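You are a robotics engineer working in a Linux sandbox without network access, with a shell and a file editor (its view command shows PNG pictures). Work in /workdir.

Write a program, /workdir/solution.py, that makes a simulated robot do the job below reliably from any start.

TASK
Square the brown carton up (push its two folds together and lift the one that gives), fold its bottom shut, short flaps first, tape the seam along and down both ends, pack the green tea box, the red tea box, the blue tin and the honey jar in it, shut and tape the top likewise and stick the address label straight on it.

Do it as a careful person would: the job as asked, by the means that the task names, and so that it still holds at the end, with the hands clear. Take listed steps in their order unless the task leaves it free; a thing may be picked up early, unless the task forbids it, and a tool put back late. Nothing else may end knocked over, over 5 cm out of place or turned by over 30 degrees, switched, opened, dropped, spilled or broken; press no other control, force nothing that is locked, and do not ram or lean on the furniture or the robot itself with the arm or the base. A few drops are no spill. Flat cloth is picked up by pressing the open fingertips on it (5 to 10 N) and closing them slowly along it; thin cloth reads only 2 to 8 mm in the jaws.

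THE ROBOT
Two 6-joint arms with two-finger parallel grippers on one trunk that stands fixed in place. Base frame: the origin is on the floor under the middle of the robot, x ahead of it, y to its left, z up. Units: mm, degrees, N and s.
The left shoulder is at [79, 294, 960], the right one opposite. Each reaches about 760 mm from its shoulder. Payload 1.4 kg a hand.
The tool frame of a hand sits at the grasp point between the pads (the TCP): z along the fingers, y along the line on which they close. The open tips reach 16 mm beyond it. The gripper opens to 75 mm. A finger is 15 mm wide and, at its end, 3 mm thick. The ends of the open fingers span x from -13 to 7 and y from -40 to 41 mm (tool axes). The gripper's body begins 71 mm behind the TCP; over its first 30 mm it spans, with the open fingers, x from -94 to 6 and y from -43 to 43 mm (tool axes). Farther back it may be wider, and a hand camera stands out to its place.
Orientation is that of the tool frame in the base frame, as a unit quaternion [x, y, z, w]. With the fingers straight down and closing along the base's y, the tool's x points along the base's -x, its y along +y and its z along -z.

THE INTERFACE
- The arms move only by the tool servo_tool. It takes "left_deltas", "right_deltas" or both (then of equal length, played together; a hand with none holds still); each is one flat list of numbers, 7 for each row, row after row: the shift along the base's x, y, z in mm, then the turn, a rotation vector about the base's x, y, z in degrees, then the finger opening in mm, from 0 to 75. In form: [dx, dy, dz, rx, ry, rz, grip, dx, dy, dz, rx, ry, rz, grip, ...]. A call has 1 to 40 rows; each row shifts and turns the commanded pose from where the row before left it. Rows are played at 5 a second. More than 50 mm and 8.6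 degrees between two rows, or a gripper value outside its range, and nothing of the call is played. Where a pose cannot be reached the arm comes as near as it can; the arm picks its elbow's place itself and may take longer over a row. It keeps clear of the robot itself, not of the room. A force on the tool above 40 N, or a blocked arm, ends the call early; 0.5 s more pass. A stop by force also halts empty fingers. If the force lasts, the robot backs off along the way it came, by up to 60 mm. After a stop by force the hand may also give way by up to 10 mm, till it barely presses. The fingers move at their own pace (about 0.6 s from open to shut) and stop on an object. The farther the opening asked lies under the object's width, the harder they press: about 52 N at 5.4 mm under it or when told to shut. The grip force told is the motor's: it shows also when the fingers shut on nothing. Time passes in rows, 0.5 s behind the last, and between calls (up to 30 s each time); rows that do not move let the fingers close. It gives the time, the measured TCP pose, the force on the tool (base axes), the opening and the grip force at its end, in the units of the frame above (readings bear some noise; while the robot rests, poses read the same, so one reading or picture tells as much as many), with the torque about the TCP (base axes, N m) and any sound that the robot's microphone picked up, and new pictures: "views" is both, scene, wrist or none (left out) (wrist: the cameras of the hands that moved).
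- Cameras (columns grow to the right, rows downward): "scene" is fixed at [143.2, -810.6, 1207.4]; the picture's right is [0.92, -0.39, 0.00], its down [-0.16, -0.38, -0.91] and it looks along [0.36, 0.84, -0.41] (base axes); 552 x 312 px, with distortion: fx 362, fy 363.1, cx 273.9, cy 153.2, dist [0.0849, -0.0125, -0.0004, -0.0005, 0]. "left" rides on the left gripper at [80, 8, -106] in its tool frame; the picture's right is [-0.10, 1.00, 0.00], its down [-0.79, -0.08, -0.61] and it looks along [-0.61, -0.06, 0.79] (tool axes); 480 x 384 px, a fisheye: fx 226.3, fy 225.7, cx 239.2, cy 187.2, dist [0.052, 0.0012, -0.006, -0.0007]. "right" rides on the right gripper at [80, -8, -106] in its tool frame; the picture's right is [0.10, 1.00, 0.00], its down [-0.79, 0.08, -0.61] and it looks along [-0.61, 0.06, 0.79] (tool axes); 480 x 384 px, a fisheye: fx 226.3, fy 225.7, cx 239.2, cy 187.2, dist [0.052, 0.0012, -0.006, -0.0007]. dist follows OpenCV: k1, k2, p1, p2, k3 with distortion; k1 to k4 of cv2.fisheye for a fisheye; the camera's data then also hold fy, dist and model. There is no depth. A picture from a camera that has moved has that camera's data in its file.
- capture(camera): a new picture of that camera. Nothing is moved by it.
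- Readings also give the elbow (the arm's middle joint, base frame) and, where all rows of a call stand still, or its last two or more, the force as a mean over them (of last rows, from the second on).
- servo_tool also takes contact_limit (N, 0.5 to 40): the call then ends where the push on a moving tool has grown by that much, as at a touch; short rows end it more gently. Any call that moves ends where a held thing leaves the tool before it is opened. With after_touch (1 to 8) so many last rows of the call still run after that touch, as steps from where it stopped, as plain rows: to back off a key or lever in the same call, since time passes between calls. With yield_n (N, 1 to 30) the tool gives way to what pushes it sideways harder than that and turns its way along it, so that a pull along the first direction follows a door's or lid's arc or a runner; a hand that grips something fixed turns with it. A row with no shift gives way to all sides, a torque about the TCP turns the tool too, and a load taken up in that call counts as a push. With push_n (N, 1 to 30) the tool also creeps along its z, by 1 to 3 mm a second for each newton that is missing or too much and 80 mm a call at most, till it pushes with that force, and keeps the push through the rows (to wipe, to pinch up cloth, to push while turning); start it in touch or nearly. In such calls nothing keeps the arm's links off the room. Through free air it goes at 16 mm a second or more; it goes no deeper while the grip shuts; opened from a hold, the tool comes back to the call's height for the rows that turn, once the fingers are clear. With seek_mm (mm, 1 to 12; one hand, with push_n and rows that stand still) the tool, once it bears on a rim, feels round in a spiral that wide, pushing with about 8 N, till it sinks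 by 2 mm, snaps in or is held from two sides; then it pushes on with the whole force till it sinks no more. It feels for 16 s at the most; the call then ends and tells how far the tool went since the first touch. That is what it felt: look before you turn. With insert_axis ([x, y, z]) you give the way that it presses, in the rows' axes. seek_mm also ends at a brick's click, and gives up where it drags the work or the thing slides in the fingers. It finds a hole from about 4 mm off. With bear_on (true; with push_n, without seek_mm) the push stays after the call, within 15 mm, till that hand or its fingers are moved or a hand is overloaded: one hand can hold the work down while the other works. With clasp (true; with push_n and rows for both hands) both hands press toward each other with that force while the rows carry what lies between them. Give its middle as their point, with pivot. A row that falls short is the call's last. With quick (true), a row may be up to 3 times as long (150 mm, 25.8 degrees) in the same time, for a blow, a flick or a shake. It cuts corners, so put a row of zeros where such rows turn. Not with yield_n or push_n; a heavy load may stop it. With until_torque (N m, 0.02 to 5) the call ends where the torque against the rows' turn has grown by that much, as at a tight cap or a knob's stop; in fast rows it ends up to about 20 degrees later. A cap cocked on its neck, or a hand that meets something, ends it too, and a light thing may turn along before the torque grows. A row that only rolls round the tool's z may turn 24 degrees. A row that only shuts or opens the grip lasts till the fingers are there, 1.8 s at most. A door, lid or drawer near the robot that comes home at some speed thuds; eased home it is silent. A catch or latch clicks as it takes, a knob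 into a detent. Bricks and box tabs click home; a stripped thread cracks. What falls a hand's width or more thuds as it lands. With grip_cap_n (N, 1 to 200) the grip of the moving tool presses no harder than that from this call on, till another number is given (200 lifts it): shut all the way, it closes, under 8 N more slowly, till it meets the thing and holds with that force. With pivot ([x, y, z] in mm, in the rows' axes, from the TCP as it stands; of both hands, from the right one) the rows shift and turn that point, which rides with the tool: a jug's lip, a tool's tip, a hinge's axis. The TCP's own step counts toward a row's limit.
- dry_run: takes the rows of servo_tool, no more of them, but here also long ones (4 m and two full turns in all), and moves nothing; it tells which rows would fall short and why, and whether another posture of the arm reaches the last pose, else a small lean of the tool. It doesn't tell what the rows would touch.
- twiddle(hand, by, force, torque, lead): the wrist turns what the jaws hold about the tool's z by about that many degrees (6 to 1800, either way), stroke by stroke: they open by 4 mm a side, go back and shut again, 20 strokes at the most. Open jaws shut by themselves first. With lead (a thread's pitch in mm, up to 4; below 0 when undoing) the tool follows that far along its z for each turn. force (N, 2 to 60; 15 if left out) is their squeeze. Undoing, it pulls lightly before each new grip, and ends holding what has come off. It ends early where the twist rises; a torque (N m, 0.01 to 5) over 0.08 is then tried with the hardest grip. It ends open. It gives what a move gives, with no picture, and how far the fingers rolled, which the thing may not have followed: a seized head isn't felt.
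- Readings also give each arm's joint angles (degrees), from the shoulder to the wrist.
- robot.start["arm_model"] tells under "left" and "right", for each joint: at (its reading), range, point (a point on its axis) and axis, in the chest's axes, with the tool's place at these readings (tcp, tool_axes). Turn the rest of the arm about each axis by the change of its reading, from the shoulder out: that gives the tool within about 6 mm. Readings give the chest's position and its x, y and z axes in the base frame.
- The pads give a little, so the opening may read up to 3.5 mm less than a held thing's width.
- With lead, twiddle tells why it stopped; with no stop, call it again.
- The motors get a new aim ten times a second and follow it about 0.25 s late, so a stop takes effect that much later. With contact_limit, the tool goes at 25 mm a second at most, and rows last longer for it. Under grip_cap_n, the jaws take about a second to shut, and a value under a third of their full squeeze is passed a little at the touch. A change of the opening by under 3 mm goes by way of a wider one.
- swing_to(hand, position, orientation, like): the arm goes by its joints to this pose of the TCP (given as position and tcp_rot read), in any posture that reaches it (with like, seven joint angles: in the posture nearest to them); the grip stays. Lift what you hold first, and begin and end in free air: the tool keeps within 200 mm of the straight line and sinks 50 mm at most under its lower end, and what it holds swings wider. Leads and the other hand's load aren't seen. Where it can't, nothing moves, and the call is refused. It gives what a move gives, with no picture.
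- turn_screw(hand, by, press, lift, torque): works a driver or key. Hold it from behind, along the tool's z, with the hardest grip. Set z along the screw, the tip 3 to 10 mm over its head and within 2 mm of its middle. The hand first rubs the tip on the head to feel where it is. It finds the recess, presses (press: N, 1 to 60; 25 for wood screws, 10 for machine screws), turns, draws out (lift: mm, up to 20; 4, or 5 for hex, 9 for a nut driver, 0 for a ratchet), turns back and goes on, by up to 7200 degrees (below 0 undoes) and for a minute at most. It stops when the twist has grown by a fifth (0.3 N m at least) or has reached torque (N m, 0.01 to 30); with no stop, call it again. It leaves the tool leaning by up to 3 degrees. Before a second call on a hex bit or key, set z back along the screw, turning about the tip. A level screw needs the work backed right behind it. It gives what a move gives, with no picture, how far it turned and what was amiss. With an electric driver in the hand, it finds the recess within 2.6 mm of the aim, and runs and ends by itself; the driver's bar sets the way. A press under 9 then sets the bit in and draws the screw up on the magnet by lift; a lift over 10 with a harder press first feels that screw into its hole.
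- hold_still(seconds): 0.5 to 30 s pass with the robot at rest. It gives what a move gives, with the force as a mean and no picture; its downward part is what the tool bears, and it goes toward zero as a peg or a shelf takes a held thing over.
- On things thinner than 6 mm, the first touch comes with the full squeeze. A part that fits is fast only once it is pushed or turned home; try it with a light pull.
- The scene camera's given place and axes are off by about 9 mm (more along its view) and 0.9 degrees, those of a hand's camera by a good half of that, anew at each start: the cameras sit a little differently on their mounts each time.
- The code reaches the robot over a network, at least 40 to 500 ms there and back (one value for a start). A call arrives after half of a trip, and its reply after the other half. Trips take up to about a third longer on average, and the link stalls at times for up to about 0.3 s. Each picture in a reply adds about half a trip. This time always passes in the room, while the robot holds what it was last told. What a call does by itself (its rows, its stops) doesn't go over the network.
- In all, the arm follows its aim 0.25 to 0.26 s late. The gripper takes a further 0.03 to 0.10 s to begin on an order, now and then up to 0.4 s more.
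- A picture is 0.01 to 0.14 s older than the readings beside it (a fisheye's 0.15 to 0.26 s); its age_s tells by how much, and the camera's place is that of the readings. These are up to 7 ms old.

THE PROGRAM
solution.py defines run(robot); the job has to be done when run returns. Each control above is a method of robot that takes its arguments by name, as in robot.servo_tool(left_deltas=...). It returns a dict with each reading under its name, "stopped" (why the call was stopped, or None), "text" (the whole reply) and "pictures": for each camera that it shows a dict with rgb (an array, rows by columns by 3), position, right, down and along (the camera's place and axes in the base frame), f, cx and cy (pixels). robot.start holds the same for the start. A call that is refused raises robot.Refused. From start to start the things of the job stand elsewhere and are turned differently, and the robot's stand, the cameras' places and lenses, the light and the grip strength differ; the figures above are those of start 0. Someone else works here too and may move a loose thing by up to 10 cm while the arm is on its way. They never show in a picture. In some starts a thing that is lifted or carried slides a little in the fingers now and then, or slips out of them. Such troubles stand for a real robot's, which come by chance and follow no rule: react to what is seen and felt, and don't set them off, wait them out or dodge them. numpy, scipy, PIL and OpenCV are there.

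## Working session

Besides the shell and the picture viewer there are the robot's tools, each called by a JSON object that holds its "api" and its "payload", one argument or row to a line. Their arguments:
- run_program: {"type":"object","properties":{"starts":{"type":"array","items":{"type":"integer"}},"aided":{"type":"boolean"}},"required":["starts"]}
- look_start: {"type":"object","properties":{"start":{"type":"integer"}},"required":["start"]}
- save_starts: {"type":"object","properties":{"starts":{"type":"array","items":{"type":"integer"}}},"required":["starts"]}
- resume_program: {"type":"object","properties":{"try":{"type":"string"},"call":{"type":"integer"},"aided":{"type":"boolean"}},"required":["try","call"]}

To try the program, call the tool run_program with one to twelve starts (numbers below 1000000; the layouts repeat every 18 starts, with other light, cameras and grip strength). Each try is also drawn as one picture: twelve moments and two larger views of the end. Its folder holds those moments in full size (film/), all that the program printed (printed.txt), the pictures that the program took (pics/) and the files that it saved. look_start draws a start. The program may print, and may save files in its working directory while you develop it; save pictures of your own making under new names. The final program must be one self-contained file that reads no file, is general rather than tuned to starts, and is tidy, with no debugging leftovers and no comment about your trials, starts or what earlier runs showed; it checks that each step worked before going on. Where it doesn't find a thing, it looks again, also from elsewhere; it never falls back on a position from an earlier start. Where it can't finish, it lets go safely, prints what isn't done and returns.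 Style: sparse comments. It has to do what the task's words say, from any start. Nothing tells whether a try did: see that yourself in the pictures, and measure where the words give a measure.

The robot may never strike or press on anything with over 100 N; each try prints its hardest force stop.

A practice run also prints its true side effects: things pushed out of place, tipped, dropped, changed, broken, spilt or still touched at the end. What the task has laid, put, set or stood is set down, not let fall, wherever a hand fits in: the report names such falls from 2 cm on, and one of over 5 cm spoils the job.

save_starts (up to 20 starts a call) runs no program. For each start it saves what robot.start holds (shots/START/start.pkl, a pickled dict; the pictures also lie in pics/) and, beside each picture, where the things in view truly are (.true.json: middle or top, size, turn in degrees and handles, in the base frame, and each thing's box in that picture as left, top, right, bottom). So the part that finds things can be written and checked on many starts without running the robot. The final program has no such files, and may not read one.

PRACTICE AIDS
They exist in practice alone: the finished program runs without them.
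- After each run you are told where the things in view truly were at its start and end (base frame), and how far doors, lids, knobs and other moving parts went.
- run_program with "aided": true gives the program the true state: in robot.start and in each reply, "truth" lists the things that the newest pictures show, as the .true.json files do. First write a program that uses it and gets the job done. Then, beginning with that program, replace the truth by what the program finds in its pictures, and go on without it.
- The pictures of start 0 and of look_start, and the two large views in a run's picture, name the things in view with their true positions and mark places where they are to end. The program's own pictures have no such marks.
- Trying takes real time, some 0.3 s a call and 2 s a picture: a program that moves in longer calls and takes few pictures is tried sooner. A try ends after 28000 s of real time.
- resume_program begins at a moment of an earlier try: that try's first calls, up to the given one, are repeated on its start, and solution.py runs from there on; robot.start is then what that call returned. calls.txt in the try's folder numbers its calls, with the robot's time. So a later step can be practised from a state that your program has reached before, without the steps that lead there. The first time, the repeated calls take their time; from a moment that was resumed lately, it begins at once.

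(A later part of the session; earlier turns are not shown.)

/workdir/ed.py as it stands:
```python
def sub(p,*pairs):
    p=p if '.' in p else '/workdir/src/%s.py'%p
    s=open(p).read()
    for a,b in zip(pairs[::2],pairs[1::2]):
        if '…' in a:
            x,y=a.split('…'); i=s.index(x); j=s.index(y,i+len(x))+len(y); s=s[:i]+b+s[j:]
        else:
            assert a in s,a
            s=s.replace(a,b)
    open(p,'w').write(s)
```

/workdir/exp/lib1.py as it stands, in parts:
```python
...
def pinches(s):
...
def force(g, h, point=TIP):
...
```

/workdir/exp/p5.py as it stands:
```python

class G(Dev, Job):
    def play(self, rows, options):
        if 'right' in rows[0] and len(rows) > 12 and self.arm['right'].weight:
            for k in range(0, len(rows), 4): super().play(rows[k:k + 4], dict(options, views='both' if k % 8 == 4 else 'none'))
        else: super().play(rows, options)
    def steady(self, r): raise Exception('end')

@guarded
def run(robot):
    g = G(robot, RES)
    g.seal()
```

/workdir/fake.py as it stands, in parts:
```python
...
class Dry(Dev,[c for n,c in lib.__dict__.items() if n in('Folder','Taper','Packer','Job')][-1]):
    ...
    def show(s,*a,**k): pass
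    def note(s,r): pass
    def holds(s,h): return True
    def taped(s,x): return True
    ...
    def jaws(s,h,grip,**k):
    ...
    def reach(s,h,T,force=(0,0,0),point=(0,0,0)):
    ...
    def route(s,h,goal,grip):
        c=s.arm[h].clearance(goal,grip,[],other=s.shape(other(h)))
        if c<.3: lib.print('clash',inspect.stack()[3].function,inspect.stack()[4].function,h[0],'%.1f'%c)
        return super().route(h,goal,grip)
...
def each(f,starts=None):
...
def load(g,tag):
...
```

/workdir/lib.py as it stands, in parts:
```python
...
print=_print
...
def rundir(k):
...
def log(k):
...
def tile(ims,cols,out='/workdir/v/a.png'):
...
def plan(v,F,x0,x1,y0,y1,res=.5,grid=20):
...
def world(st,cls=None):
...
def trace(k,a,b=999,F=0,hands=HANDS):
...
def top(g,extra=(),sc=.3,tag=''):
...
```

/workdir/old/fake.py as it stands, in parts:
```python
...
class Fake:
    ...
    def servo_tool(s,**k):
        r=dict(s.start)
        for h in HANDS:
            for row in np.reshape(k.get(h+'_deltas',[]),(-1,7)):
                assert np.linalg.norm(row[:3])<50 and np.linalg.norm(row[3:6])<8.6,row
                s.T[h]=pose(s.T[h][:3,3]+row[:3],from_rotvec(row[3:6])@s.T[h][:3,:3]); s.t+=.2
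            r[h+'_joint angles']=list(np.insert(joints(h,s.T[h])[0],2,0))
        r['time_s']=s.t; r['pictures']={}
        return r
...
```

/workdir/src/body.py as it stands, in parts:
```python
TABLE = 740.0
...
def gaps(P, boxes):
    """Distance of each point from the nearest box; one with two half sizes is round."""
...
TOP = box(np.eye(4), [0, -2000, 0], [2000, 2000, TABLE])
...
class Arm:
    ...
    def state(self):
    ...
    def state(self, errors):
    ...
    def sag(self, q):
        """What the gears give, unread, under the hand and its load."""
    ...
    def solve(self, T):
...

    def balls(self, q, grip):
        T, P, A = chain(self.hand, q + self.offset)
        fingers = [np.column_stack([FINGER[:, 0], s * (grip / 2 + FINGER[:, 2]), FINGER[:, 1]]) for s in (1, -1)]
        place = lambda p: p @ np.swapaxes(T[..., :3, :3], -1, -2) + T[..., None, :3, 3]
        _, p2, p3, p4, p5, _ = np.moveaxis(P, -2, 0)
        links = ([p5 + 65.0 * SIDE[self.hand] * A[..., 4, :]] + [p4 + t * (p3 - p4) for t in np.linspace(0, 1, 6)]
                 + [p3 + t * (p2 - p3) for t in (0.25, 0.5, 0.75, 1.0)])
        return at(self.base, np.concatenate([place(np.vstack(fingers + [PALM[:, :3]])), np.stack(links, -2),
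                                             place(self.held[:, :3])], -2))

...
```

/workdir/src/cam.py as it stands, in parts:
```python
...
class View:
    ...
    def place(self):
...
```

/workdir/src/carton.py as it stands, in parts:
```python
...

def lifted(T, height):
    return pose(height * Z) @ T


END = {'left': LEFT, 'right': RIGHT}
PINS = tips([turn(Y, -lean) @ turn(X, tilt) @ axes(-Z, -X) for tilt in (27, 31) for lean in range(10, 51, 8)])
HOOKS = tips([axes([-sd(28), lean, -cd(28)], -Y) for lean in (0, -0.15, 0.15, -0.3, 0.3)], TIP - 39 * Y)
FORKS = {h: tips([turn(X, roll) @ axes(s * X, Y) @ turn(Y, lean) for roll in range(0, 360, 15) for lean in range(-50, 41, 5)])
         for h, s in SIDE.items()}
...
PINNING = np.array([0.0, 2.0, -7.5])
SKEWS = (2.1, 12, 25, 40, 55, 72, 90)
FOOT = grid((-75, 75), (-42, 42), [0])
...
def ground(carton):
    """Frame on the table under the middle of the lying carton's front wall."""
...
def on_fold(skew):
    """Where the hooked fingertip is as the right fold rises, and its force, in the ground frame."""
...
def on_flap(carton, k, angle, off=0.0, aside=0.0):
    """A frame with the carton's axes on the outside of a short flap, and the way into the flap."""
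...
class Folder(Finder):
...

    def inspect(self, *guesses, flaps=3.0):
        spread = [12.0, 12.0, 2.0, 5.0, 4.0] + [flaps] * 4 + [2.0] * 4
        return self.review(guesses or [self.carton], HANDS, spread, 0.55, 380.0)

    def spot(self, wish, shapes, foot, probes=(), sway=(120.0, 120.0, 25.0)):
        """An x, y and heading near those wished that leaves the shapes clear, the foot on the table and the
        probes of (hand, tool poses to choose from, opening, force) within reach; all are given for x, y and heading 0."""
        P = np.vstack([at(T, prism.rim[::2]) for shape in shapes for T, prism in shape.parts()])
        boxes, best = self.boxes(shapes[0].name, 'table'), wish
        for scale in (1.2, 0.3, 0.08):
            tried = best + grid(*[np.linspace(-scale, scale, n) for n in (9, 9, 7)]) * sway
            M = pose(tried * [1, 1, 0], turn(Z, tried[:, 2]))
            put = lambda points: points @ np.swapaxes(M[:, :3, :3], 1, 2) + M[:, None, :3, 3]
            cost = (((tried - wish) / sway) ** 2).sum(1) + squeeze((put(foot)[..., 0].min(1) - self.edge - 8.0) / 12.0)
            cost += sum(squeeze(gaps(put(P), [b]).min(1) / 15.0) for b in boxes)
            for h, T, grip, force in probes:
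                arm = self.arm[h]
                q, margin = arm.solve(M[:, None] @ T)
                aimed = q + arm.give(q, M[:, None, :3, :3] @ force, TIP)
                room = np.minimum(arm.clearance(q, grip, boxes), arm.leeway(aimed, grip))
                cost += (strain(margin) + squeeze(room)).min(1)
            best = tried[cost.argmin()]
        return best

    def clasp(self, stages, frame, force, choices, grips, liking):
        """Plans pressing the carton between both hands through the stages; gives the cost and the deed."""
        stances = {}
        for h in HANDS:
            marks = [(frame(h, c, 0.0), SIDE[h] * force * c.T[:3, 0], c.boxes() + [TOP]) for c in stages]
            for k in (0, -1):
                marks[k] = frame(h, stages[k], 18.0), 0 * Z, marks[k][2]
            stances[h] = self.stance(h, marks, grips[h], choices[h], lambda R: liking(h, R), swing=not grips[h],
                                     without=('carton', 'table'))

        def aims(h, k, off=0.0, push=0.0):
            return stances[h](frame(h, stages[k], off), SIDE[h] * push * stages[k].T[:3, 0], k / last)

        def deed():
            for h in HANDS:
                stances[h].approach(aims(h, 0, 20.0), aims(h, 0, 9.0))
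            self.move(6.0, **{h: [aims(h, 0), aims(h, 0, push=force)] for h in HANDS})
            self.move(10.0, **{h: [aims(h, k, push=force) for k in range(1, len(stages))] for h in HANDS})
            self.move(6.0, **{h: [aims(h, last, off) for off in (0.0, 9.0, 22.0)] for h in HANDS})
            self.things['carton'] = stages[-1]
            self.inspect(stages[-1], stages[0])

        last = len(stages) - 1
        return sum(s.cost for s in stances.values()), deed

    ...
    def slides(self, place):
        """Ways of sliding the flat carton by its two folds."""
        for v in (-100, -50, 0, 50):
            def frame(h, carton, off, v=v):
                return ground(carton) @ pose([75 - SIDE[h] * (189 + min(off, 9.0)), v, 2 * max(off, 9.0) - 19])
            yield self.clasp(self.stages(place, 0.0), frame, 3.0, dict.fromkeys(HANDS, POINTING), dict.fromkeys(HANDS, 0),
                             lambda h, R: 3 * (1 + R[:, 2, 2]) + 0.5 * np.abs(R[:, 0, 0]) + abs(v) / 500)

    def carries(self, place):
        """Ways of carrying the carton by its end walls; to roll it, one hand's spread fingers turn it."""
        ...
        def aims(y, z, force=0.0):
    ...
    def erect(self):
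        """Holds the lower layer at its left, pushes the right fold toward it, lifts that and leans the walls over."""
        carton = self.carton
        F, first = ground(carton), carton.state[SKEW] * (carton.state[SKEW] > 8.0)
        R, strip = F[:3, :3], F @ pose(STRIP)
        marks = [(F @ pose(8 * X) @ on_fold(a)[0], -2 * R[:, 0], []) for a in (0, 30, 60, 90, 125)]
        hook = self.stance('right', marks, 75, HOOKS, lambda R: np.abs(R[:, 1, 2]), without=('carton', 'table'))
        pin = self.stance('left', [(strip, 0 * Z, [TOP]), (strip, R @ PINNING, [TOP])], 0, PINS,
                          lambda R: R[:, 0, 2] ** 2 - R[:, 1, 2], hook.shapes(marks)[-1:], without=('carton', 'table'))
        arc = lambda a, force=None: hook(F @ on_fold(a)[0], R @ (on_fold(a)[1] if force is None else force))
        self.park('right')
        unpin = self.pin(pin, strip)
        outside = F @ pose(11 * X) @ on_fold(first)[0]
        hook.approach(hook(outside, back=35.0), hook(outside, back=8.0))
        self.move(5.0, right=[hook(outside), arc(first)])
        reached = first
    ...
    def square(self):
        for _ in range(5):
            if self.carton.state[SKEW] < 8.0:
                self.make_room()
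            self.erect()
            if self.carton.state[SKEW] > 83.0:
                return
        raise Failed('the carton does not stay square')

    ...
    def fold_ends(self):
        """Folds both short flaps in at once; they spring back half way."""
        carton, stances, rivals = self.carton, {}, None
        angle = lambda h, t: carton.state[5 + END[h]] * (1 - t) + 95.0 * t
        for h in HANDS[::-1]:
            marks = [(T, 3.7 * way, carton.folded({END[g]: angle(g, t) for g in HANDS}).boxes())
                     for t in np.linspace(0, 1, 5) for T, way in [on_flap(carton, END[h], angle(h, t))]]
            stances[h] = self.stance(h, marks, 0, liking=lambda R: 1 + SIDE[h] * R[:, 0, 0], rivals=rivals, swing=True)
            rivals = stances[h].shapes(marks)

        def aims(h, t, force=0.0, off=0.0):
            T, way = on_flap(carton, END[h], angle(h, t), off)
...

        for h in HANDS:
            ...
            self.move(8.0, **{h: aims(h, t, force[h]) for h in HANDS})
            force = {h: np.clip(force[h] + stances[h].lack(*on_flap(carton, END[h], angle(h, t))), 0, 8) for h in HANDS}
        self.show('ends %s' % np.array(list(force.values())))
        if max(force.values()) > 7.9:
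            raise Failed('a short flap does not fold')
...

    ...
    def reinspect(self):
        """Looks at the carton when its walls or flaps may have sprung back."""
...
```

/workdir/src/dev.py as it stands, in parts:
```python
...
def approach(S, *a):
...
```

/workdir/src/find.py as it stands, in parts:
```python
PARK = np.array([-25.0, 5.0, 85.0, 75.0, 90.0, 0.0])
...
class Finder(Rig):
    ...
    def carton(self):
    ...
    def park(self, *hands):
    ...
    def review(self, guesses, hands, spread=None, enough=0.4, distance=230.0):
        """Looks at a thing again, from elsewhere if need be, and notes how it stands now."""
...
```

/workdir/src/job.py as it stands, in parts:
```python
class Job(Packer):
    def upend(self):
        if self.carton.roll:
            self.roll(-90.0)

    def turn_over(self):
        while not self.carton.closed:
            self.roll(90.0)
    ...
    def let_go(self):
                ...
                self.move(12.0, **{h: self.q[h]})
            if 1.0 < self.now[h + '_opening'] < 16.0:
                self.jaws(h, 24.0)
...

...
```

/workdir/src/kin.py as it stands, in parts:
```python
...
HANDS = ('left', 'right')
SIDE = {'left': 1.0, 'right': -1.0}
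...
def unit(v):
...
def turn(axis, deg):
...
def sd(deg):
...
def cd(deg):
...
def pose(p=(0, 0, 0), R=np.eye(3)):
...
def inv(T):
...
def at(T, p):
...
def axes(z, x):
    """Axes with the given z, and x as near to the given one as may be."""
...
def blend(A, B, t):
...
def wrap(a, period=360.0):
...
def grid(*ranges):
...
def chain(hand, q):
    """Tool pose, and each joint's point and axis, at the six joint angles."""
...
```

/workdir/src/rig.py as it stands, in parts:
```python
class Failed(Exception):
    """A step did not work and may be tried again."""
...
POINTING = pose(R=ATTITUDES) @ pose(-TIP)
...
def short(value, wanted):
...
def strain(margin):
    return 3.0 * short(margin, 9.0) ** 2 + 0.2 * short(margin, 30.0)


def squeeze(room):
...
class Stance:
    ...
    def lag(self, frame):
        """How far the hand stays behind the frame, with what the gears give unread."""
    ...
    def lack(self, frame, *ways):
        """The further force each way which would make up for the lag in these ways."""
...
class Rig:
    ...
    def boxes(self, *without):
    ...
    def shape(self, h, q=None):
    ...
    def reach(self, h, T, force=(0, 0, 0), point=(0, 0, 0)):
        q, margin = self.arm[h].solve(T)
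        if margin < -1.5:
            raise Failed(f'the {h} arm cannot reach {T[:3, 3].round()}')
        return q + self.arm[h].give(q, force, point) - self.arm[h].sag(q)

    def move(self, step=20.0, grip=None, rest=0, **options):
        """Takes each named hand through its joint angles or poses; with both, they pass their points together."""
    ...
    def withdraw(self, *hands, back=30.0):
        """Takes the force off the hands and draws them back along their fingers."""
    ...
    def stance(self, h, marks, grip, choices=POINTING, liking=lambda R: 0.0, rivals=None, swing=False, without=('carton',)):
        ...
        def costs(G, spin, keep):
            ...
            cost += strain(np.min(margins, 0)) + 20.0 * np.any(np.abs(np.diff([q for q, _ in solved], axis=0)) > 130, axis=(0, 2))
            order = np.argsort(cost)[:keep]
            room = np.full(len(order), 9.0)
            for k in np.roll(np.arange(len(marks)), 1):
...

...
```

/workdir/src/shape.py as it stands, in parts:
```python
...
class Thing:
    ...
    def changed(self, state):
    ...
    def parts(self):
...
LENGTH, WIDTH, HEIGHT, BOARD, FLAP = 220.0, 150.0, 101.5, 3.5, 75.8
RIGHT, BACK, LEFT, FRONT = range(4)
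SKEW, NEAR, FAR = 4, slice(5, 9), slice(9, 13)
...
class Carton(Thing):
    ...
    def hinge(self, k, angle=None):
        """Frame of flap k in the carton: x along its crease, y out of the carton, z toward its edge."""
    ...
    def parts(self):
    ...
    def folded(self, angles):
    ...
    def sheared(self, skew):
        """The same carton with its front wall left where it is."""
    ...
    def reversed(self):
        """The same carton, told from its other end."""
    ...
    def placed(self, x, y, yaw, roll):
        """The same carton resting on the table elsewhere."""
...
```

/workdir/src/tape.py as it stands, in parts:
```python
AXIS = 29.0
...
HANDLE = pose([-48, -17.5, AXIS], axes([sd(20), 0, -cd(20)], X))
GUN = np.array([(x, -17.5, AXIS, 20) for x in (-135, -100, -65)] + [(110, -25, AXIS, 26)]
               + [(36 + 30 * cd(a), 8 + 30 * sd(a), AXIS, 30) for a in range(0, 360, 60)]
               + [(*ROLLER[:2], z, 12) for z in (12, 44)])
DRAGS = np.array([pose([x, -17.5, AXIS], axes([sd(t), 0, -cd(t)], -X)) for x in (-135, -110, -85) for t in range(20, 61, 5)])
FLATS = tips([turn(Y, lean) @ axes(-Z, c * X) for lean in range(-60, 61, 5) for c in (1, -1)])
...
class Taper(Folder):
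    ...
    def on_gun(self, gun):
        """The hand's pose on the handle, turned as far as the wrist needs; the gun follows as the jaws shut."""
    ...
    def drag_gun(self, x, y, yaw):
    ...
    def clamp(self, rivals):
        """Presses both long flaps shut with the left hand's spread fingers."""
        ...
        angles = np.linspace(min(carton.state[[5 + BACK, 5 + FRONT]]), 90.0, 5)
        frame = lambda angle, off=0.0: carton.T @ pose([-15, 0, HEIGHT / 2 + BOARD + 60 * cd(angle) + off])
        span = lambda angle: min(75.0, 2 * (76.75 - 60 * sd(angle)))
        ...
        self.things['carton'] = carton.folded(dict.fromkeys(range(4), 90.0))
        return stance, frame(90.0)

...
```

```bash
cd /workdir
cat > t.py <<'E'
from ed import sub
sub('body','''    def balls(self, q, grip):''','''    def stretch(self, q, give):
        """How far the aim lies past the tool, as a share of what the robot allows before it takes the arm for blocked."""
        return np.linalg.norm((chain(self.hand, q + give)[0] - chain(self.hand, q)[0])[..., :3, 3], axis=-1) / 86.0

    def balls(self, q, grip):''')
sub('rig','''        q, margin = self.arm[h].solve(T)
        if margin < -1.5:…self.arm[h].sag(q)
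''','''        arm = self.arm[h]
        q, margin = arm.solve(T)
        if margin < -1.5:
            raise Failed(f'the {h} arm cannot reach {T[:3, 3].round()}')
        give = arm.give(q, force, point)
        return q + give / max(1.0, arm.stretch(q, give + arm.give(q, arm.weight * Z, arm.centre))) - arm.sag(q)
''',
'''            order = np.argsort(cost)[:keep]
''','''            cost += 20.0 * np.maximum(0.0, np.max([arm.stretch(q, aimed - q) for q, aimed in solved], 0) - 0.9) ** 2
            order = np.argsort(cost)[:keep]
''')
sub('tape','''        frame = lambda angle, off=0.0: carton.T @ pose([-15, 0,''','''        frame = lambda angle, off=0.0: carton.T @ pose([-15, 0,''')
sub('carton','''STRIP = ''','''BITES = np.array([pose(x * X, turn(Y, lean) @ axes(-Z, c * X)) @ pose(-6 * Z)
                  for x in range(-80, 81, 20) for lean in range(-100, 101, 5) for c in (1, -1)])
STRIP = ''',
'''self.clasp(self.stages(place, 0.0), frame''','''self.clasp(self.stages(place, 8.0), frame''',
'''    def carries(self, place):…
    def make_room''','''    def rolls(self, place):
        """Ways of rolling the carton by its end walls; one hand's spread fingers turn it."""
        for driver in HANDS:
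            def frame(h, carton, off, driver=driver):
                T = carton.T @ pose([-SIDE[h] * (116.5 + off), 0, -12])
                return T if h == driver else pose(T[:3, 3], turn(Z, carton.state[3]))
            yield self.clasp(self.stages(place, 18.0), frame, 4.5, {h: FORKS[h] if h == driver else POINTING for h in HANDS},
                             {h: 70 * (h == driver) for h in HANDS}, lambda h, R: 1 - SIDE[h] * R[:, 0, 2])

    def lead(self, stages, **flaps):
        """Plans leading the carton through the stages by a flap in each named hand; gives the cost and the deed."""
        def frame(h, carton, off=0.0):
            return carton.T @ carton.hinge(flaps[h]) @ pose(65 * Z, turn(X, min(0.0, 75.0 - carton.roll))) @ pose(off * Z)

        stances, rivals, ends = {}, None, (stages[0], stages[-1])
        for h, k in flaps.items():
            marks = [(frame(h, c, 32.0 * (c in ends)), 0 * Z, c.boxes()) for c in stages]
            choices = BITES[np.abs(BITES[:, 0, 3]) < (WIDTH, LENGTH)[k % 2] / 2 - 20]
            stances[h] = self.stance(h, marks, 32, choices, lambda R: 0.4 * (1 + R[:, 2, 2]), rivals=rivals)
            rivals = stances[h].shapes(marks)

        def deed():
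            self.park(*set(HANDS) - set(flaps))
            for h, stance in stances.items():
                stance.approach(stance(frame(h, stages[0], 36.0)))
            self.move(8.0, **{h: stance(frame(h, stages[0])) for h, stance in stances.items()})
            self.move(4.0, 0.0, 3, **{h: stance(blend(*[frame(h, c) for c in stages[:2]], 0.4)) for h, stance in stances.items()})
            for legs in (stages[1:2], stages[2:]):
                if not all(1.0 < self.now[h + '_opening'] < 9.0 for h in flaps):
                    raise Failed('a flap is not in the hand')
                self.move(9.0, **{h: [stance(frame(h, c)) for c in legs] for h, stance in stances.items()})
            self.show('lead %.1f' % self.now['left_opening'], [])
            self.move(grip=26.0, rest=2, **{h: self.aim[h] for h in flaps})
            self.move(10.0, **{h: stance(frame(h, stages[-1], 40.0)) for h, stance in stances.items()})
            self.things['carton'] = stages[-1]
            self.inspect(stages[-1], stages[0], flaps=6.0)

        return sum(s.cost for s in stances.values()) + self.brushing(stages), deed

    def brushing(self, stages):
        """The cost of the carton's coming near other things on its way."""
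        P = np.vstack([at(T, prism.rim) for stage in stages[2:-2] for T, prism in stage.parts()])
        return squeeze(gaps(P, self.boxes('carton', 'table')).min() / 10.0)

    def make_room''',
'''        return sum(s.cost for s in stances.values()), deed''','''        return sum(s.cost for s in stances.values()) + self.brushing(stages), deed''',
'''    def roll(self, by):…
    def fold_ends''','''    def roll(self):
        """Rolls the carton a quarter turn away about its length, as far toward its bench as is easy."""
        before, roll = self.carton.place[:3], self.carton.roll - 90.0
        shapes = [self.carton.placed(0, 0, 0, a) for a in (roll, roll + 45.0)]
        bench, plans = self.bench(shapes[0], self.carton.closed), []
        for share in (1.0, 0.5, 0.0):
            goal = [*self.spot(before + share * (bench - before), shapes[:1 + bool(roll)], FOOT), roll]
            ways = self.rolls(goal) if roll else [self.lead(self.stages(goal, lift), left=BACK) for lift in (18.0, 40.0)]
            plans += [(cost + 1.5 * (1 - share), deed) for cost, deed in ways]
        min(plans, key=lambda plan: plan[0])[1]()
        if self.carton.roll != roll:
            raise Failed('the carton did not roll over')

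    def align(self, low):
        """Brings the standing carton to its bench, with both hands if it has also gone out of square."""
        for _ in range(3):
            goal = self.bench(self.carton, low)
            stages = self.stages([*goal, 0.0], 8.0)
            if abs(self.carton.state[SKEW] - 90.5) > 4.0 and not self.carton.closed:
                for stage, skew in zip(stages[3:], (92.0, 100.0, 92.0, 91.0)):
                    stage.state[SKEW] = skew
                min((self.lead(stages, left=BACK, right=k) for k in (RIGHT, FRONT)), key=lambda plan: plan[0])[1]()
            elif np.abs((goal - self.carton.place[:3]) * [1, 1, 3]).max() > 16.0:
                self.lead(stages, left=BACK)[1]()

    def fold_ends''',
'''            force = {h: np.clip(force[h] + stances[h].lack(*on_flap(carton, END[h], angle(h, t))), 0, 8) for h in HANDS}
…does not fold')
''','''            force = {h: max(0.0, force[h] + stances[h].lack(*on_flap(carton, END[h], angle(h, t)))) for h in HANDS}
            if max(force.values()) > 7.5:
                raise Failed('a short flap does not fold')
        self.show('ends %s' % np.array(list(force.values())))
''',
'''            if self.carton.state[SKEW] > 83.0:''','''            if self.carton.state[SKEW] > 78.0:''')
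sub('job','''            self.roll(-90.0)

    def turn_over(self):…self.align(False)
''','''            self.roll()

    def turn_over(self):
        if not self.carton.closed:
            if not self.carton.roll:
                self.roll()
            self.things['carton'] = self.carton.reversed()
        self.upend()
        self.align(True)
''')
E
python3 t.py; grep -n "def clamp" -A8 src/tape.py | head -3; grep -h "ends \[" runs/05[5-8]*/out.txt runs/061*27/out.txt | cut -c1-60
```

```text
89:    def clamp(self, rivals):
90-        """Presses both long flaps shut with the left hand's spread fingers."""
91-        carton = self.carton
#93 t288 ends [3.2 4.2] l[-53 2 44] r[56 1 48] dC[-3 -2 -3][
#379 t959 ends [3.2 3 ] l[-54 -3 45] r[52 -2 47] dC[0 1 -3][
#417 t1050 ends [3.4 3.9] l[-55 -0 42] r[56 -0 47] dC[-1 -1 
#229 t585 ends [2.6 5.1] l[-64 8 37] r[51 3 43] dC[1 -2 -0][
#323 t795 ends [0 7.9] l[-61 3 45] r[52 7 50] dC[-0 -1 -0][-
#118 t348 ends [3.5 2.6] l[-53 0 45] r[56 2 47] dC[-2 -2 -3]
#422 t1060 ends [3.7 2.4] l[-55 1 43] r[53 -2 46] dC[-1 -1 -
#206 t593 ends [3 3.8] l[-54 -1 38] r[57 1 45] dC[-5 -1 -2][
```

```bash
cd /workdir && cat > t.py <<'E'
from ed import sub
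sub('carton','''            force = {h: max(0.0, force[h] + stances[h].lack(*on_flap(carton, END[h], angle(h, t)))) for h in HANDS}
            if max(force.values()) > 7.5:
                raise Failed('a short flap does not fold')
''','''            for h in HANDS:
                T, way = on_flap(carton, END[h], angle(h, t))
                force[h] = np.clip(force[h] + stances[h].lack(T, way), 0, 7)
                if np.linalg.norm(stances[h].lag(T)) > 30.0:
                    raise Failed('a short flap does not fold')
''',
'''        carton = self.carton
        flat = carton.placed(0, 0, 0, 90.0)…plan[0])[1]()
''','''        flat = self.carton.placed(0, 0, 0, 90.0)
        F = ground(flat)
        probes = [('left', F @ pose(STRIP) @ PINS[:6], 0, PINNING), ('right', F @ pose(14 * X) @ on_fold(0)[0] @ HOOKS[:3], 75, 0 * Z)]
        goal = self.spot(self.carton.place[:3], [flat, flat.sheared(60), flat.sheared(130)], at(F, [STRIP]), probes)
        for _ in range(3):
            if np.abs((goal - self.carton.place[:3]) * [1.3, 0.8, 2.5]).max() > 10.0:
                best(self.slides([*goal, 90.0]))()
''',
'''min((self.lead(stages, left=BACK, right=k) for k in (RIGHT, FRONT)), key=lambda plan: plan[0])[1]()''','''best(self.lead(stages, left=BACK, right=k) for k in (RIGHT, FRONT))()''',
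'''min(plans, key=lambda plan: plan[0])[1]()''','''best(plans)()''',
'''def lifted(''','''def best(plans):
    """What goes with the least cost."""
    return min(plans, key=lambda plan: plan[0])[1]


def lifted(''',
'''[(strip, 0 * Z, [TOP]), (strip, R @ PINNING, [TOP])]''','''[(strip @ pose(-12 * Y, turn(X, -8)), 0 * Z, [TOP]), (strip, R @ PINNING, [TOP])]''')
sub('tape','''        frame = lambda angle, off=0.0: carton.T…        stance.approach(stance(frame(angles[0], 25.0)), stance(frame(angles[0], 10.0)))
        for angle, (_, force, _) in zip(angles, marks):
            self.move(10.0, span(angle), left=stance(frame(angle), force))
''','''        spans, plans = np.minimum(75.0, 2 * (76.75 - 60 * sd(angles))), []
        for x in (-15, -40, -65):
            frames = carton.T @ pose(grid([x], [0], HEIGHT / 2 + BOARD + 60 * cd(angles)))
            marks = [(lifted(T, 3.0), -force * Z, carton.folded({BACK: a, FRONT: a}).boxes())
                     for T, a, force in zip(frames, angles, np.linspace(2, 10, 5))]
            stance = self.stance('left', marks, spans[0], FLATS, lambda R: 1 + R[:, 2, 2] - x / 100, rivals=[None] * 4 + rivals)
            plans.append((stance.cost, (stance, frames)))
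        stance, frames = best(plans)
        stance.approach(stance(lifted(frames[0], 25.0)), stance(lifted(frames[0], 10.0)))
        for T, span, (_, force, _) in zip(frames, spans, marks):
            self.move(10.0, span, left=stance(T, force))
''','''return stance, frame(90.0)''','''return stance, frames[-1]''')
E
python3 t.py; cat > t.py <<'E'
from fake import *
def f(g):
    load(g,'sq'); g.why=1.2
    g.upend(); lib.print(g.carton.place[:3].round())
    g.carton.state[4]=70; g.align(False); 
    g.things['carton']=g.carton.folded({0:88,2:90,1:45,3:40}); g.carton.state[4]=90
    g.park('right'); S,T=g.clamp([None]); q=g.reach('left',T@S.G); lib.print('x%.0f %.2f'%((inv(g.carton.T)@T)[0,3],S.arm.stretch(q,S.arm.give(q,-10*Z,S.point))))
    g.withdraw('left'); g.park('left'); g.turn_over(); lib.print(g.carton.place[:3].round())
    g.things['carton']=g.carton.folded({0:88,2:90,1:45,3:40}); g.align(False)
each(f)
E
time python3 t.py | sed 's/\.[] ]/ /g'
```

```text
0 cpu6 t22 FAIL a flap is not in the hand upend:6 roll:255 deed:144
1 cpu7 t21 FAIL a flap is not in the hand upend:6 roll:255 deed:144
2 cpu5 t21 FAIL a flap is not in the hand upend:6 roll:255 deed:144
3 cpu5 t18 FAIL a flap is not in the hand upend:6 roll:255 deed:144
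4 cpu5 t20 FAIL a flap is not in the hand upend:6 roll:255 deed:144
5 cpu5 t18 FAIL a flap is not in the hand upend:6 roll:255 deed:144
6 cpu6 t21 FAIL a flap is not in the hand upend:6 roll:255 deed:144
7 cpu5 t21 FAIL a flap is not in the hand upend:6 roll:255 deed:144
8 cpu5 t20 FAIL a flap is not in the hand upend:6 roll:255 deed:144
9 cpu5 t20 FAIL a flap is not in the hand upend:6 roll:255 deed:144
10 cpu6 t21 FAIL a flap is not in the hand upend:6 roll:255 deed:144
11 cpu5 t17 FAIL a flap is not in the hand upend:6 roll:255 deed:144
12 cpu7 t22 FAIL a flap is not in the hand upend:6 roll:255 deed:144
13 cpu5 t21 FAIL a flap is not in the hand upend:6 roll:255 deed:144
14 cpu6 t21 FAIL a flap is not in the hand upend:6 roll:255 deed:144
15 cpu8 t20 FAIL a flap is not in the hand upend:6 roll:255 deed:144
16 cpu6 t19 FAIL a flap is not in the hand upend:6 roll:255 deed:144
17 cpu5 t18 FAIL a flap is not in the hand upend:6 roll:255 deed:144
real	0m52.843s
user	1m28.172s
sys	0m15.296s
```

```bash
cd /workdir && python3 - <<'E'
from ed import sub
sub('carton',"all(1.0 < self.now[h + '_opening'] < 9.0 for h in flaps)","all(map(self.pinches, flaps))",
'''    def lead(''','''    def pinches(self, h):
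        return 1.0 < self.now[h + '_opening'] < 16.0

    def lead(''')
sub('job',"1.0 < self.now[h + '_opening'] < 16.0","self.pinches(h)")
sub('fake.py',"    def holds(s,h)","    def pinches(s,h): return True\n    def holds(s,h)")
E
time python3 t.py | sed 's/\.[] ]/ /g; s/cpu[0-9]* t[0-9]* //'
```

```text
0 [ 412 -170 -53 ; x-15 0.94; clash approach approach l -0.6; [ 412 -170 -55 
1 [ 412 -170 -53 ; x-15 0.94; clash approach approach l -0.6; [ 412 -170 -55 
2 [ 412 -170 -53 ; x-15 0.85; clash approach approach l -0.6; [ 412 -170 -55 
3 [ 426 -170 -53 ; x-15 0.95; clash approach approach l -0.4; [ 426 -170 -53 
4 [ 365 -161 -56 ; x-15 0.73; clash approach approach l -2.0; [ 373 -155 -68 ; deed l 1.4 5:carton25=0.5
5 [ 412 -170 -53 ; x-15 0.94; clash approach approach l -0.6; [ 412 -170 -55 
6 [ 412 -170 -53 ; x-15 0.94; clash approach approach l -0.6; [ 412 -170 -55 
7 [ 413 -182 -54 ; x-15 0.94; clash approach approach l -0.6; [ 412 -184 -55 
8 [ 478 -170 -50 ; FAIL the left arm cannot reach [ 447 -149 1002  clamp:101
9 [ 380 -271 -59 ; FAIL the left arm cannot reach [ 359 -213 1002  clamp:101
10 [ 412 -170 -53 ; x-15 0.85; clash approach approach l -0.6; [ 412 -170 -55 
11 [ 471 -236 -53 ; x-65 0.96; clash approach approach l -1.5; [ 471 -238 -54 
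12 [ 412 -173 -53 ; x-15 0.94; clash approach approach l -0.7; [ 413 -171 -55 
13 [ 415 -170 -53 ; x-15 0.94; clash approach approach l -0.6; [ 414 -170 -54 
14 [ 412 -170 -53 ; x-15 0.94; clash approach approach l -0.6; [ 412 -170 -55 
15 [ 412 -170 -53 ; x-15 0.94; clash approach approach l -0.6; [ 412 -170 -55 
16 [ 414 -180 -54 ; x-15 0.94; clash approach approach l -0.8; [ 413 -180 -54 
17 [ 412 -170 -53 ; x-15 0.94; clash approach approach l -0.6; [ 412 -170 -55 
real	4m58.308s
user	9m35.366s
sys	0m12.571s
```

```bash
cd /workdir && python3 - <<'E'
from ed import sub
sub('rig',"    return 3.0 * short(margin, 9.0) ** 2 + 0.2 * short(margin, 30.0)","    return 3.0 * short(margin, 9.0) ** 2 + 0.2 * short(margin, 30.0) + 3.0 * np.clip(-margin, 0.0, 3.0)")
sub('fake.py',"inspect.stack()[3].function,inspect.stack()[4].function","*[f.function for f in inspect.stack()[3:7] if f.function!='approach']")
sub('tape',"""            stance = self.stance('left', marks, spans[0]""","""            marks[0] = lifted(frames[0], 25.0), *marks[0][1:]
            stance = self.stance('left', marks, spans[0]""")
E
time python3 t.py 1 8 9 11| sed 's/\.[] ]/ /g; s/cpu[0-9]* t[0-9]* //'
```

```text
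1 [ 412 -170 -53 ; x-15 0.94; clash deed roll l -0.6; [ 412 -170 -55 
8 [ 478 -170 -50 ; x-40 0.95; [ 478 -170 -50 
9 [ 380 -271 -59 ; x-65 0.95; clash deed roll l -3.0; [ 385 -282 -69 
11 [ 471 -236 -53 ; x-65 0.96; clash deed roll l -1.5; [ 471 -238 -54 
real	1m18.209s
user	2m28.796s
sys	0m4.606s
```

```bash
cd /workdir && python3 - <<'E'
from ed import sub
sub('carton',"stances, rivals, ends = {}, None, (stages[0], stages[-1])","stances, rivals, ends = {}, [self.shape('right', PARK)], (stages[0], stages[-1])")
E
sed -i 's/g.why=1.2/g.why=.9/' t.py; time python3 t.py 1 4 9 11 2 12| sed 's/\.[] ]/ /g; s/cpu[0-9]* t[0-9]* //'
```

```text
1 [ 412 -170 -53 ; x-15 0.94; [ 412 -170 -55 
4 [ 365 -161 -56 ; x-15 0.81; [ 373 -155 -68 ; deed l 1.4 5:carton25=0.5
9 [ 380 -271 -59 ; clamp l 0.9; x-65 0.95; deed l 8.7 0:aimed=0.5 0:rival=-0.5 0:room32=0.5 5:carton26=-0.6; clash deed roll l -1.1; [ 385 -282 -69 ; deed l 1.1
11 [ 471 -236 -53 ; clamp l 1.0; x-65 0.96; [ 471 -238 -54 
2 [ 412 -170 -53 ; x-15 0.93; [ 412 -170 -55 
12 [ 412 -173 -53 ; x-15 0.94; [ 413 -171 -55 
real	1m48.887s
user	3m29.088s
sys	0m5.522s
```

```bash
cd /workdir && python3 - <<'E'
from ed import sub
sub('carton',"bench, plans = self.bench(shapes[0], self.carton.closed), []","bench, plans = self.bench(shapes[0], self.carton.closed) + [0.0, 0.0, 0.3 * roll], []")
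E
time python3 t.py 1 4 9 11 8 12| sed 's/\.[] ]/ /g; s/cpu[0-9]* t[0-9]* //'; ./mk 61 3 exp/p5.py
```

```text
1 [ 412 -170 -53 ; x-15 0.94; [ 412 -170 -55 
4 [ 365 -161 -56 ; x-15 0.81; [ 373 -155 -68 ; deed l 1.4 5:carton25=0.5
9 [ 380 -271 -59 ; clamp l 0.9; x-65 0.95; deed l 8.7 0:aimed=0.4 0:rival=-0.6 0:room32=0.5 5:carton26=-0.6; clash deed roll l -1.1; [ 385 -282 -69 ; deed l 1.1
11 [ 471 -236 -53 ; clamp l 1.0; x-65 0.96; [ 471 -238 -54 
8 [ 478 -170 -50 ; x-40 0.95; [ 478 -170 -50 
12 [ 412 -173 -53 ; x-15 0.94; [ 413 -171 -55 
09:35:33
real	1m53.625s
user	3m38.026s
sys	0m5.537s
```

{"api": "resume_program", "payload": {
  "try": "061_start26",
  "call": 335,
  "aided": true
}}

```text
start 26: the program ran to its end; ended at 1006 s after 30 calls; force stops 0; side effects: parcel back bottom is still touched; parcel front bottom is still touched; picture: runs/065_start26/film.png
truly, at the start (base frame, mm): brown carton middle [441.0, -113.0, 742.0], turned -85.0 degrees; green tea box middle [540.0, 236.0, 760.0], turned -21.0 degrees; brown carton inside top [396.0, -117.0, 818.0], turned -85.0 degrees; red tea box middle [454.0, 88.0, 760.0], turned -79.0 degrees; blue tin middle [591.0, 52.0, 760.0], turned 122.0 degrees; honey jar middle [435.0, 220.0, 760.0], turned -70.0 degrees; address label middle [727.0, 74.0, 815.0], turned -114.0 degrees; brown carton left bottom flap middle [353.0, -86.0, 748.0], turned to 0.0 degrees (shut 90.0, open 0.0); brown carton front bottom flap middle [352.0, -121.0, 742.0], turned to 0.0 degrees (shut 90.0, open 0.0); brown carton left wall middle [437.0, -78.0, 748.0], turned to 2.0 degrees (shut 90.0, open 0.0); brown carton back bottom flap middle [366.0, -271.0, 751.0], turned to 0.0 degrees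 (shut 90.0, open 0.0); brown carton left top flap middle [522.0, -71.0, 748.0], turned to 0.0 degrees (shut 90.0, open 0.0); brown carton right bottom flap middle [373.0, -305.0, 744.0], turned to -0.0 degrees (shut 90.0, open 0.0); brown carton back wall middle [454.0, -263.0, 751.0], turned to 178.0 degrees (shut 90.0, open 0.0); brown carton front top flap middle [529.0, -105.0, 742.0], turned to 0.0 degrees (shut 90.0, open 0.0); brown carton right wall middle [457.0, -298.0, 744.0], turned to 2.0 degrees (shut 90.0, open 0.0)
truly, at the end (base frame, mm): brown carton middle [392.0, -226.0, 866.0], turned -50.0 degrees; green tea box middle [540.0, 236.0, 760.0], turned -21.0 degrees; brown carton inside top [450.0, -177.0, 911.0], turned -50.0 degrees; red tea box middle [454.0, 88.0, 760.0], turned -79.0 degrees; blue tin middle [591.0, 52.0, 760.0], turned 123.0 degrees; honey jar middle [435.0, 220.0, 760.0], turned -70.0 degrees; address label middle [727.0, 74.0, 815.0], turned -114.0 degrees; brown carton left bottom flap middle [403.0, -120.0, 911.0], turned to 93.3 degrees (shut 90.0, open 0.0); brown carton back bottom flap middle [480.0, -151.0, 923.0], turned to 81.4 degrees (shut 90.0, open 0.0); brown carton front bottom flap middle [421.0, -202.0, 923.0], turned to 81.5 degrees (shut 90.0, open 0.0); brown carton left wall middle [378.0, -91.0, 866.0], turned to 89.8 degrees (shut 90.0, open 0.0); brown carton back wall middle [509.0, -127.0, 866.0], turned to 90.2 degrees (shut 90.0, open 0.0); brown carton right bottom flap middle [498.0, -233.0, 914.0], turned to 89.2 degrees (shut 90.0, open 0.0); brown carton left top flap middle [379.0, -91.0, 782.0], turned to 0.5 degrees (shut 90.0, open 0.0); brown carton right wall middle [523.0, -262.0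, 866.0], turned to 89.8 degrees (shut 90.0, open 0.0); brown carton back top flap middle [509.0, -127.0, 778.0], turned to 0.6 degrees (shut 90.0, open 0.0)
truly, parts that move: brown carton left bottom flap turns from 90 (shut) to 0 (open) degrees: 0 at the start, 0 to 93.4 on the way, 93.3 at the end; brown carton front bottom flap turns from 90 (shut) to 0 (open) degrees: 0 at the start, 0 to 90.3 on the way, 81.5 at the end; brown carton left wall turns from 90 (shut) to 0 (open) degrees: 2 at the start, 2 to 90.3 on the way, 89.8 at the end; brown carton back bottom flap turns from 90 (shut) to 0 (open) degrees: 0 at the start, 0 to 90.3 on the way, 81.4 at the end; brown carton left top flap turns from 90 (shut) to 0 (open) degrees: 0 at the start, 0 to 0.5 on the way, 0.5 at the end; brown carton right bottom flap turns from 90 (shut) to 0 (open) degrees: -0 at the start, -0 to 90 on the way, 89.2 at the end; brown carton back wall turns from 90 (shut) to 0 (open) degrees: 178 at the start, 89.7 to 178 on the way, 90.2 at the end; brown carton front top flap turns from 90 (shut) to 0 (open) degrees: 0 at the start, 0 to 0.6 on the way, 0.6 at the end
```

```bash
cd /workdir; cat runs/065*/out.txt | cut -c1-200; cat > t4.py <<'E'
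from lib import *
for r in log(65):
    if r['n']>=358:
        t=[t for t in r['truth'] if 'gun' in t['name']]
        print(r['n'],'%.1f'%r['time_s'],r['right_opening'],r['right_grip_force'],r['tool']['right'][:3,3].round(),np.delete(r['right_joint angles'],2).round(),t and (t[0]['centre'],t[0]['yaw'],t[0].get('tilt')))
trace(65,357,365,1,['left'])
E
python3 t4.py | tr -s ' '| sed 's/C\[.*sk[0-9]*//'
```

```text
#364 ['stopped in row 3 (right hand): the held thing left the tool; the commanded pose is now the measured one']
EXC Failed('a move was cut short') run:1962 seal:1603 tape:1570 approach:1948 approach:651 travel:936 travel:796 move:710 play:1955 play:727
358 996.1 21.9 52.3 [ 532. -602. 846.] [-41. 62. 45. 66. 74. 112.] ([559.0, -565.0, 850.0], 27.0, 0)
359 997.5 21.9 51.9 [ 532. -602. 846.] [-41. 62. 45. 66. 74. 112.] ([559.0, -565.0, 850.0], 27.0, 0)
360 999.4 21.9 52.2 [ 555. -550. 864.] [-36. 58. 52. 60. 73. 94.] ([565.0, -502.0, 865.0], 50.0, 11)
361 1000.8 21.9 51.9 [ 573. -499. 882.] [-31. 53. 56. 54. 72. 77.] ([565.0, -448.0, 876.0], 71.0, 23)
362 1002.4 21.9 51.7 [ 584. -449. 900.] [-25. 48. 62. 46. 71. 59.] ([560.0, -404.0, 882.0], 91.0, 35)
363 1003.8 4.4 0.1 [ 632. -434. 941.] [-21. 46. 61. 34. 71. 47.] []
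364 1004.9 0.0 40.4 [ 641. -427. 952.] [-20. 46. 60. 32. 70. 46.] []
365 1005.6 0.0 40.6 [ 642. -427. 954.] [-20. 46. 60. 32. 70. 46.] []
357 995 l[-39 1 67][-9 -3 -76]  bb80 fb80 lb93 rb89
358 996 l[-39 1 56][-1 -3 -106]  lb93
359 998 l[-39 1 56][1 -3 -107]  lb93
360 999 l[-39 1 56][1 -2 -107]  lb93
361 1001 l[-39 1 56][1 -2 -107]  lb93
362 1002 l[-39 1 56][1 -2 -107]  lb93
363 1004 l[-39 1 56][1 -2 -107]  lb93
364 1005 l[-37 0 69][-4 -1 -116]  bb82 fb82 lb93 rb89
365 1006 l[-37 0 69][-3 -1 -117]  bb81 fb82 lb93 rb89
```

```bash
cd /workdir && grep -l -i thud runs/*/out.txt runs/*/printed.txt | head -5; grep -h -o "heard: [a-z ]*" runs/*/out.txt | sort | uniq -c; ls runs/065*/film | tail -4; cat > t4.py <<'E'
from lib import *
for k in ((61,26),65):
  print([(r['n'],r['time_s'],r['right_opening'],round(r['right_position'][2])) for r in log(k) if 346<=r['n']<=349])
ims=[np.array(Image.open(p).convert('RGB')) for p in sorted(glob.glob(rundir(65)+'/film/*'))[-2:]]
tile([cv2.resize(i,None,fx=500/i.shape[1],fy=500/i.shape[1],interpolation=cv2.INTER_AREA) for i in ims],2)
E
python3 t4.py
```

```text
      6 heard: rip
      9 heard: snap
08_1004s.png
09_1004s.png
10_1006s.png
11_1006s.png
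[(346, 976.0, 64.6, 770), (347, 976.7, 64.6, 768), (348, 978.3, 21.9, 769), (349, 980.7, 21.9, 846)]
[(346, 977.8, 64.6, 769), (347, 978.5, 64.6, 767), (348, 979.3, 64.6, 764), (349, 980.9, 21.9, 765)]
```

View /workdir/v/a.png

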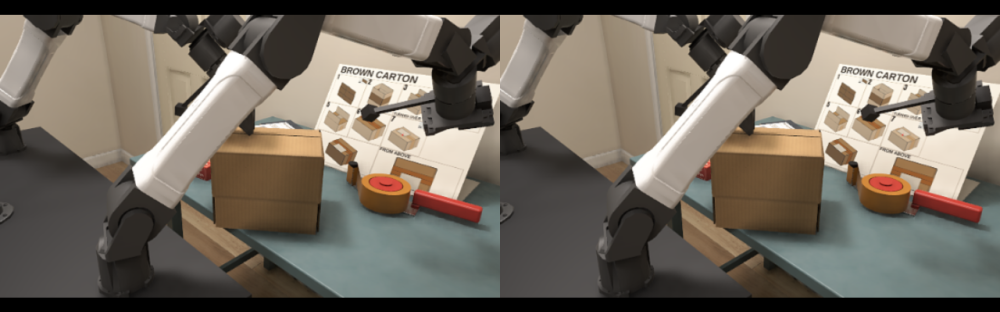

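```bash
cd /workdir && python3 - <<'E'
from ed import sub
sub('carton',"(116.5 + off), 0, -12])","(116.5 + off), 0, 12 if carton.closed else -12])",
'''            ways = self.rolls(goal) if roll else [self.lead(self.stages(goal, lift), left=BACK) for lift in (18.0, 40.0)]
''','''            ways = [self.lead(self.stages(goal, lift), left=BACK) for lift in (18.0, 40.0) if not roll]
            if self.carton.state[5:].max() > 80.0 and all(cost > 1.5 for cost, _ in ways + plans if not roll):
                ways += self.rolls(goal)
''',
'''            self.move(10.0, **{h: [aims(h, k, push=force) for k in range(1, len(stages))] for h in HANDS})
''','''            self.bound = [stages[-1]]
            self.move(10.0, **{h: [aims(h, k, push=force) for k in range(1, len(stages))] for h in HANDS})
''',
'''            for legs in (stages[1:2], stages[2:]):''','''            self.bound = [stages[-1]]
            for legs in (stages[1:2], stages[2:]):''',
'''    def inspect(self, *guesses, flaps=3.0):
        spread = [12.0, 12.0, 2.0, 5.0, 4.0] + [flaps] * 4 + [2.0] * 4
        return self.review(guesses or [self.carton], HANDS, spread, 0.55, 380.0)
''','''    bound = ()

    def inspect(self, *guesses, flaps=3.0):
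        spread = [12.0, 12.0, 2.0, 5.0, 4.0] + [flaps] * 4 + [2.0] * 4
        self.review([*(guesses or [self.carton]), *self.bound], HANDS, spread, 0.55, 380.0)
        self.bound = ()
        return self.carton
''',
'''            self.things['carton'] = stages[-1]
            self.inspect(stages[-1], stages[0], flaps=6.0)
''','''            self.things['carton'], self.bound = stages[-1], [stages[0]]
            self.reinspect()
''',
'''            self.things['carton'] = stages[-1]
            self.inspect(stages[-1], stages[0])
''','''            self.things['carton'], self.bound = stages[-1], [stages[0]]
            self.inspect()
''',
'''        if carton.roll and carton.state[5:].max() < 45.0:…flaps=8.0)''','''        guesses = [carton] + [carton.sheared(a) for a in (SKEWS if carton.roll else (68, 80, 91)) if carton.state[5:].max() < 45.0]
        changes = [{FRONT: 48, BACK: 48}] + [{LEFT: a, RIGHT: a} for a in (20, 45)] + [{k: a} for k in range(4) for a in (0, 25, 45, 70)]
        return self.inspect(*guesses, *map(carton.folded, changes * (not carton.roll)), flaps=8.0)''')
sub('tape','''DRAGS = …
FLATS''','''DRAGS = np.array([pose([x, -17.5, AXIS + abs(tilt) / 4], turn(X, tilt) @ turn(Y, lean) @ axes(-Z, c * X))
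                  for x in (-135, -110, -85, -50) for tilt in (-36, -24, -12, 0, 12, 24, 36) for lean in range(-60, 61, 5) for c in (1, -1)])
FLATS''',
'''    def drag_gun(self, x, y, yaw):…        T = self.on_gun(self.things['tape gun'])
''','''    def drag_gun(self, place):
        """Drags the gun as far toward the place as one grip allows."""
        gun, plans = self.things['tape gun'], []
        for share in (1.0, 0.6, 0.3):
            way = np.insert(place, 2, TABLE) - gun.state
            goal = gun.changed(gun.state + share * np.append(way[:3], wrap(way[3])))
            marks = [(lifted(g.T, up), 0 * Z, g.boxes()) for g in (gun, goal) for up in (0, 45)]
            stance = self.stance('right', marks, 62, DRAGS, lambda R: 2 * np.abs(R[:, 2, 1]), without=('tape gun',))
            plans.append((stance.cost - 2 * share, (stance, goal)))
        stance, goal = best(plans)
        stance.approach(stance(lifted(gun.T, 45.0)), stance(lifted(gun.T, 36.0)))
        self.move(10.0, right=stance(gun.T))
        self.jaws('right', 0.0, grip_cap_n=14.0)
        pull = 1.2 * unit(goal.state[:3] - gun.state[:3] + Z)
        self.move(6.0, right=[stance(blend(gun.T, goal.T, t), pull) for t in np.linspace(0, 1, 6)] + [stance(goal.T)])
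        self.jaws('right', 62.0, grip_cap_n=200.0)
        self.move(10.0, right=stance(lifted(goal.T, 45.0)))
        self.things['tape gun'] = goal
        return self.review([goal, gun], ['right'], enough=0.25)

    def take_gun(self, doubts=2):
        gun = self.seek('tape gun', 0.25)
        for _ in range(4):
            if self.arm['right'].solve(pose([0 * Z, 80 * Z]) @ self.on_gun(gun))[1].min() < 2.0:
                plain = gun.changed([0, 0, TABLE, 0])
                probes = [('right', lifted(plain.T @ HANDLE, up)[None], 60, 0 * Z) for up in (0, 80)]
                gun = self.drag_gun(self.spot(gun.state[[0, 1, 3]], [plain], GUN[2:, :3], probes, (130.0, 130.0, 60.0)))
        T = self.on_gun(gun)
''')
E
grep -n "def picking" -B2 -A3 src/pack.py >/dev/null; cat > t4.py <<'E'
from lib import *
ims=[top(world(s,Job),sc=.19,tag=str(s)) for s in range(18)]
tile(ims,5)
E
python3 t4.py
```

```text
(no output)
```

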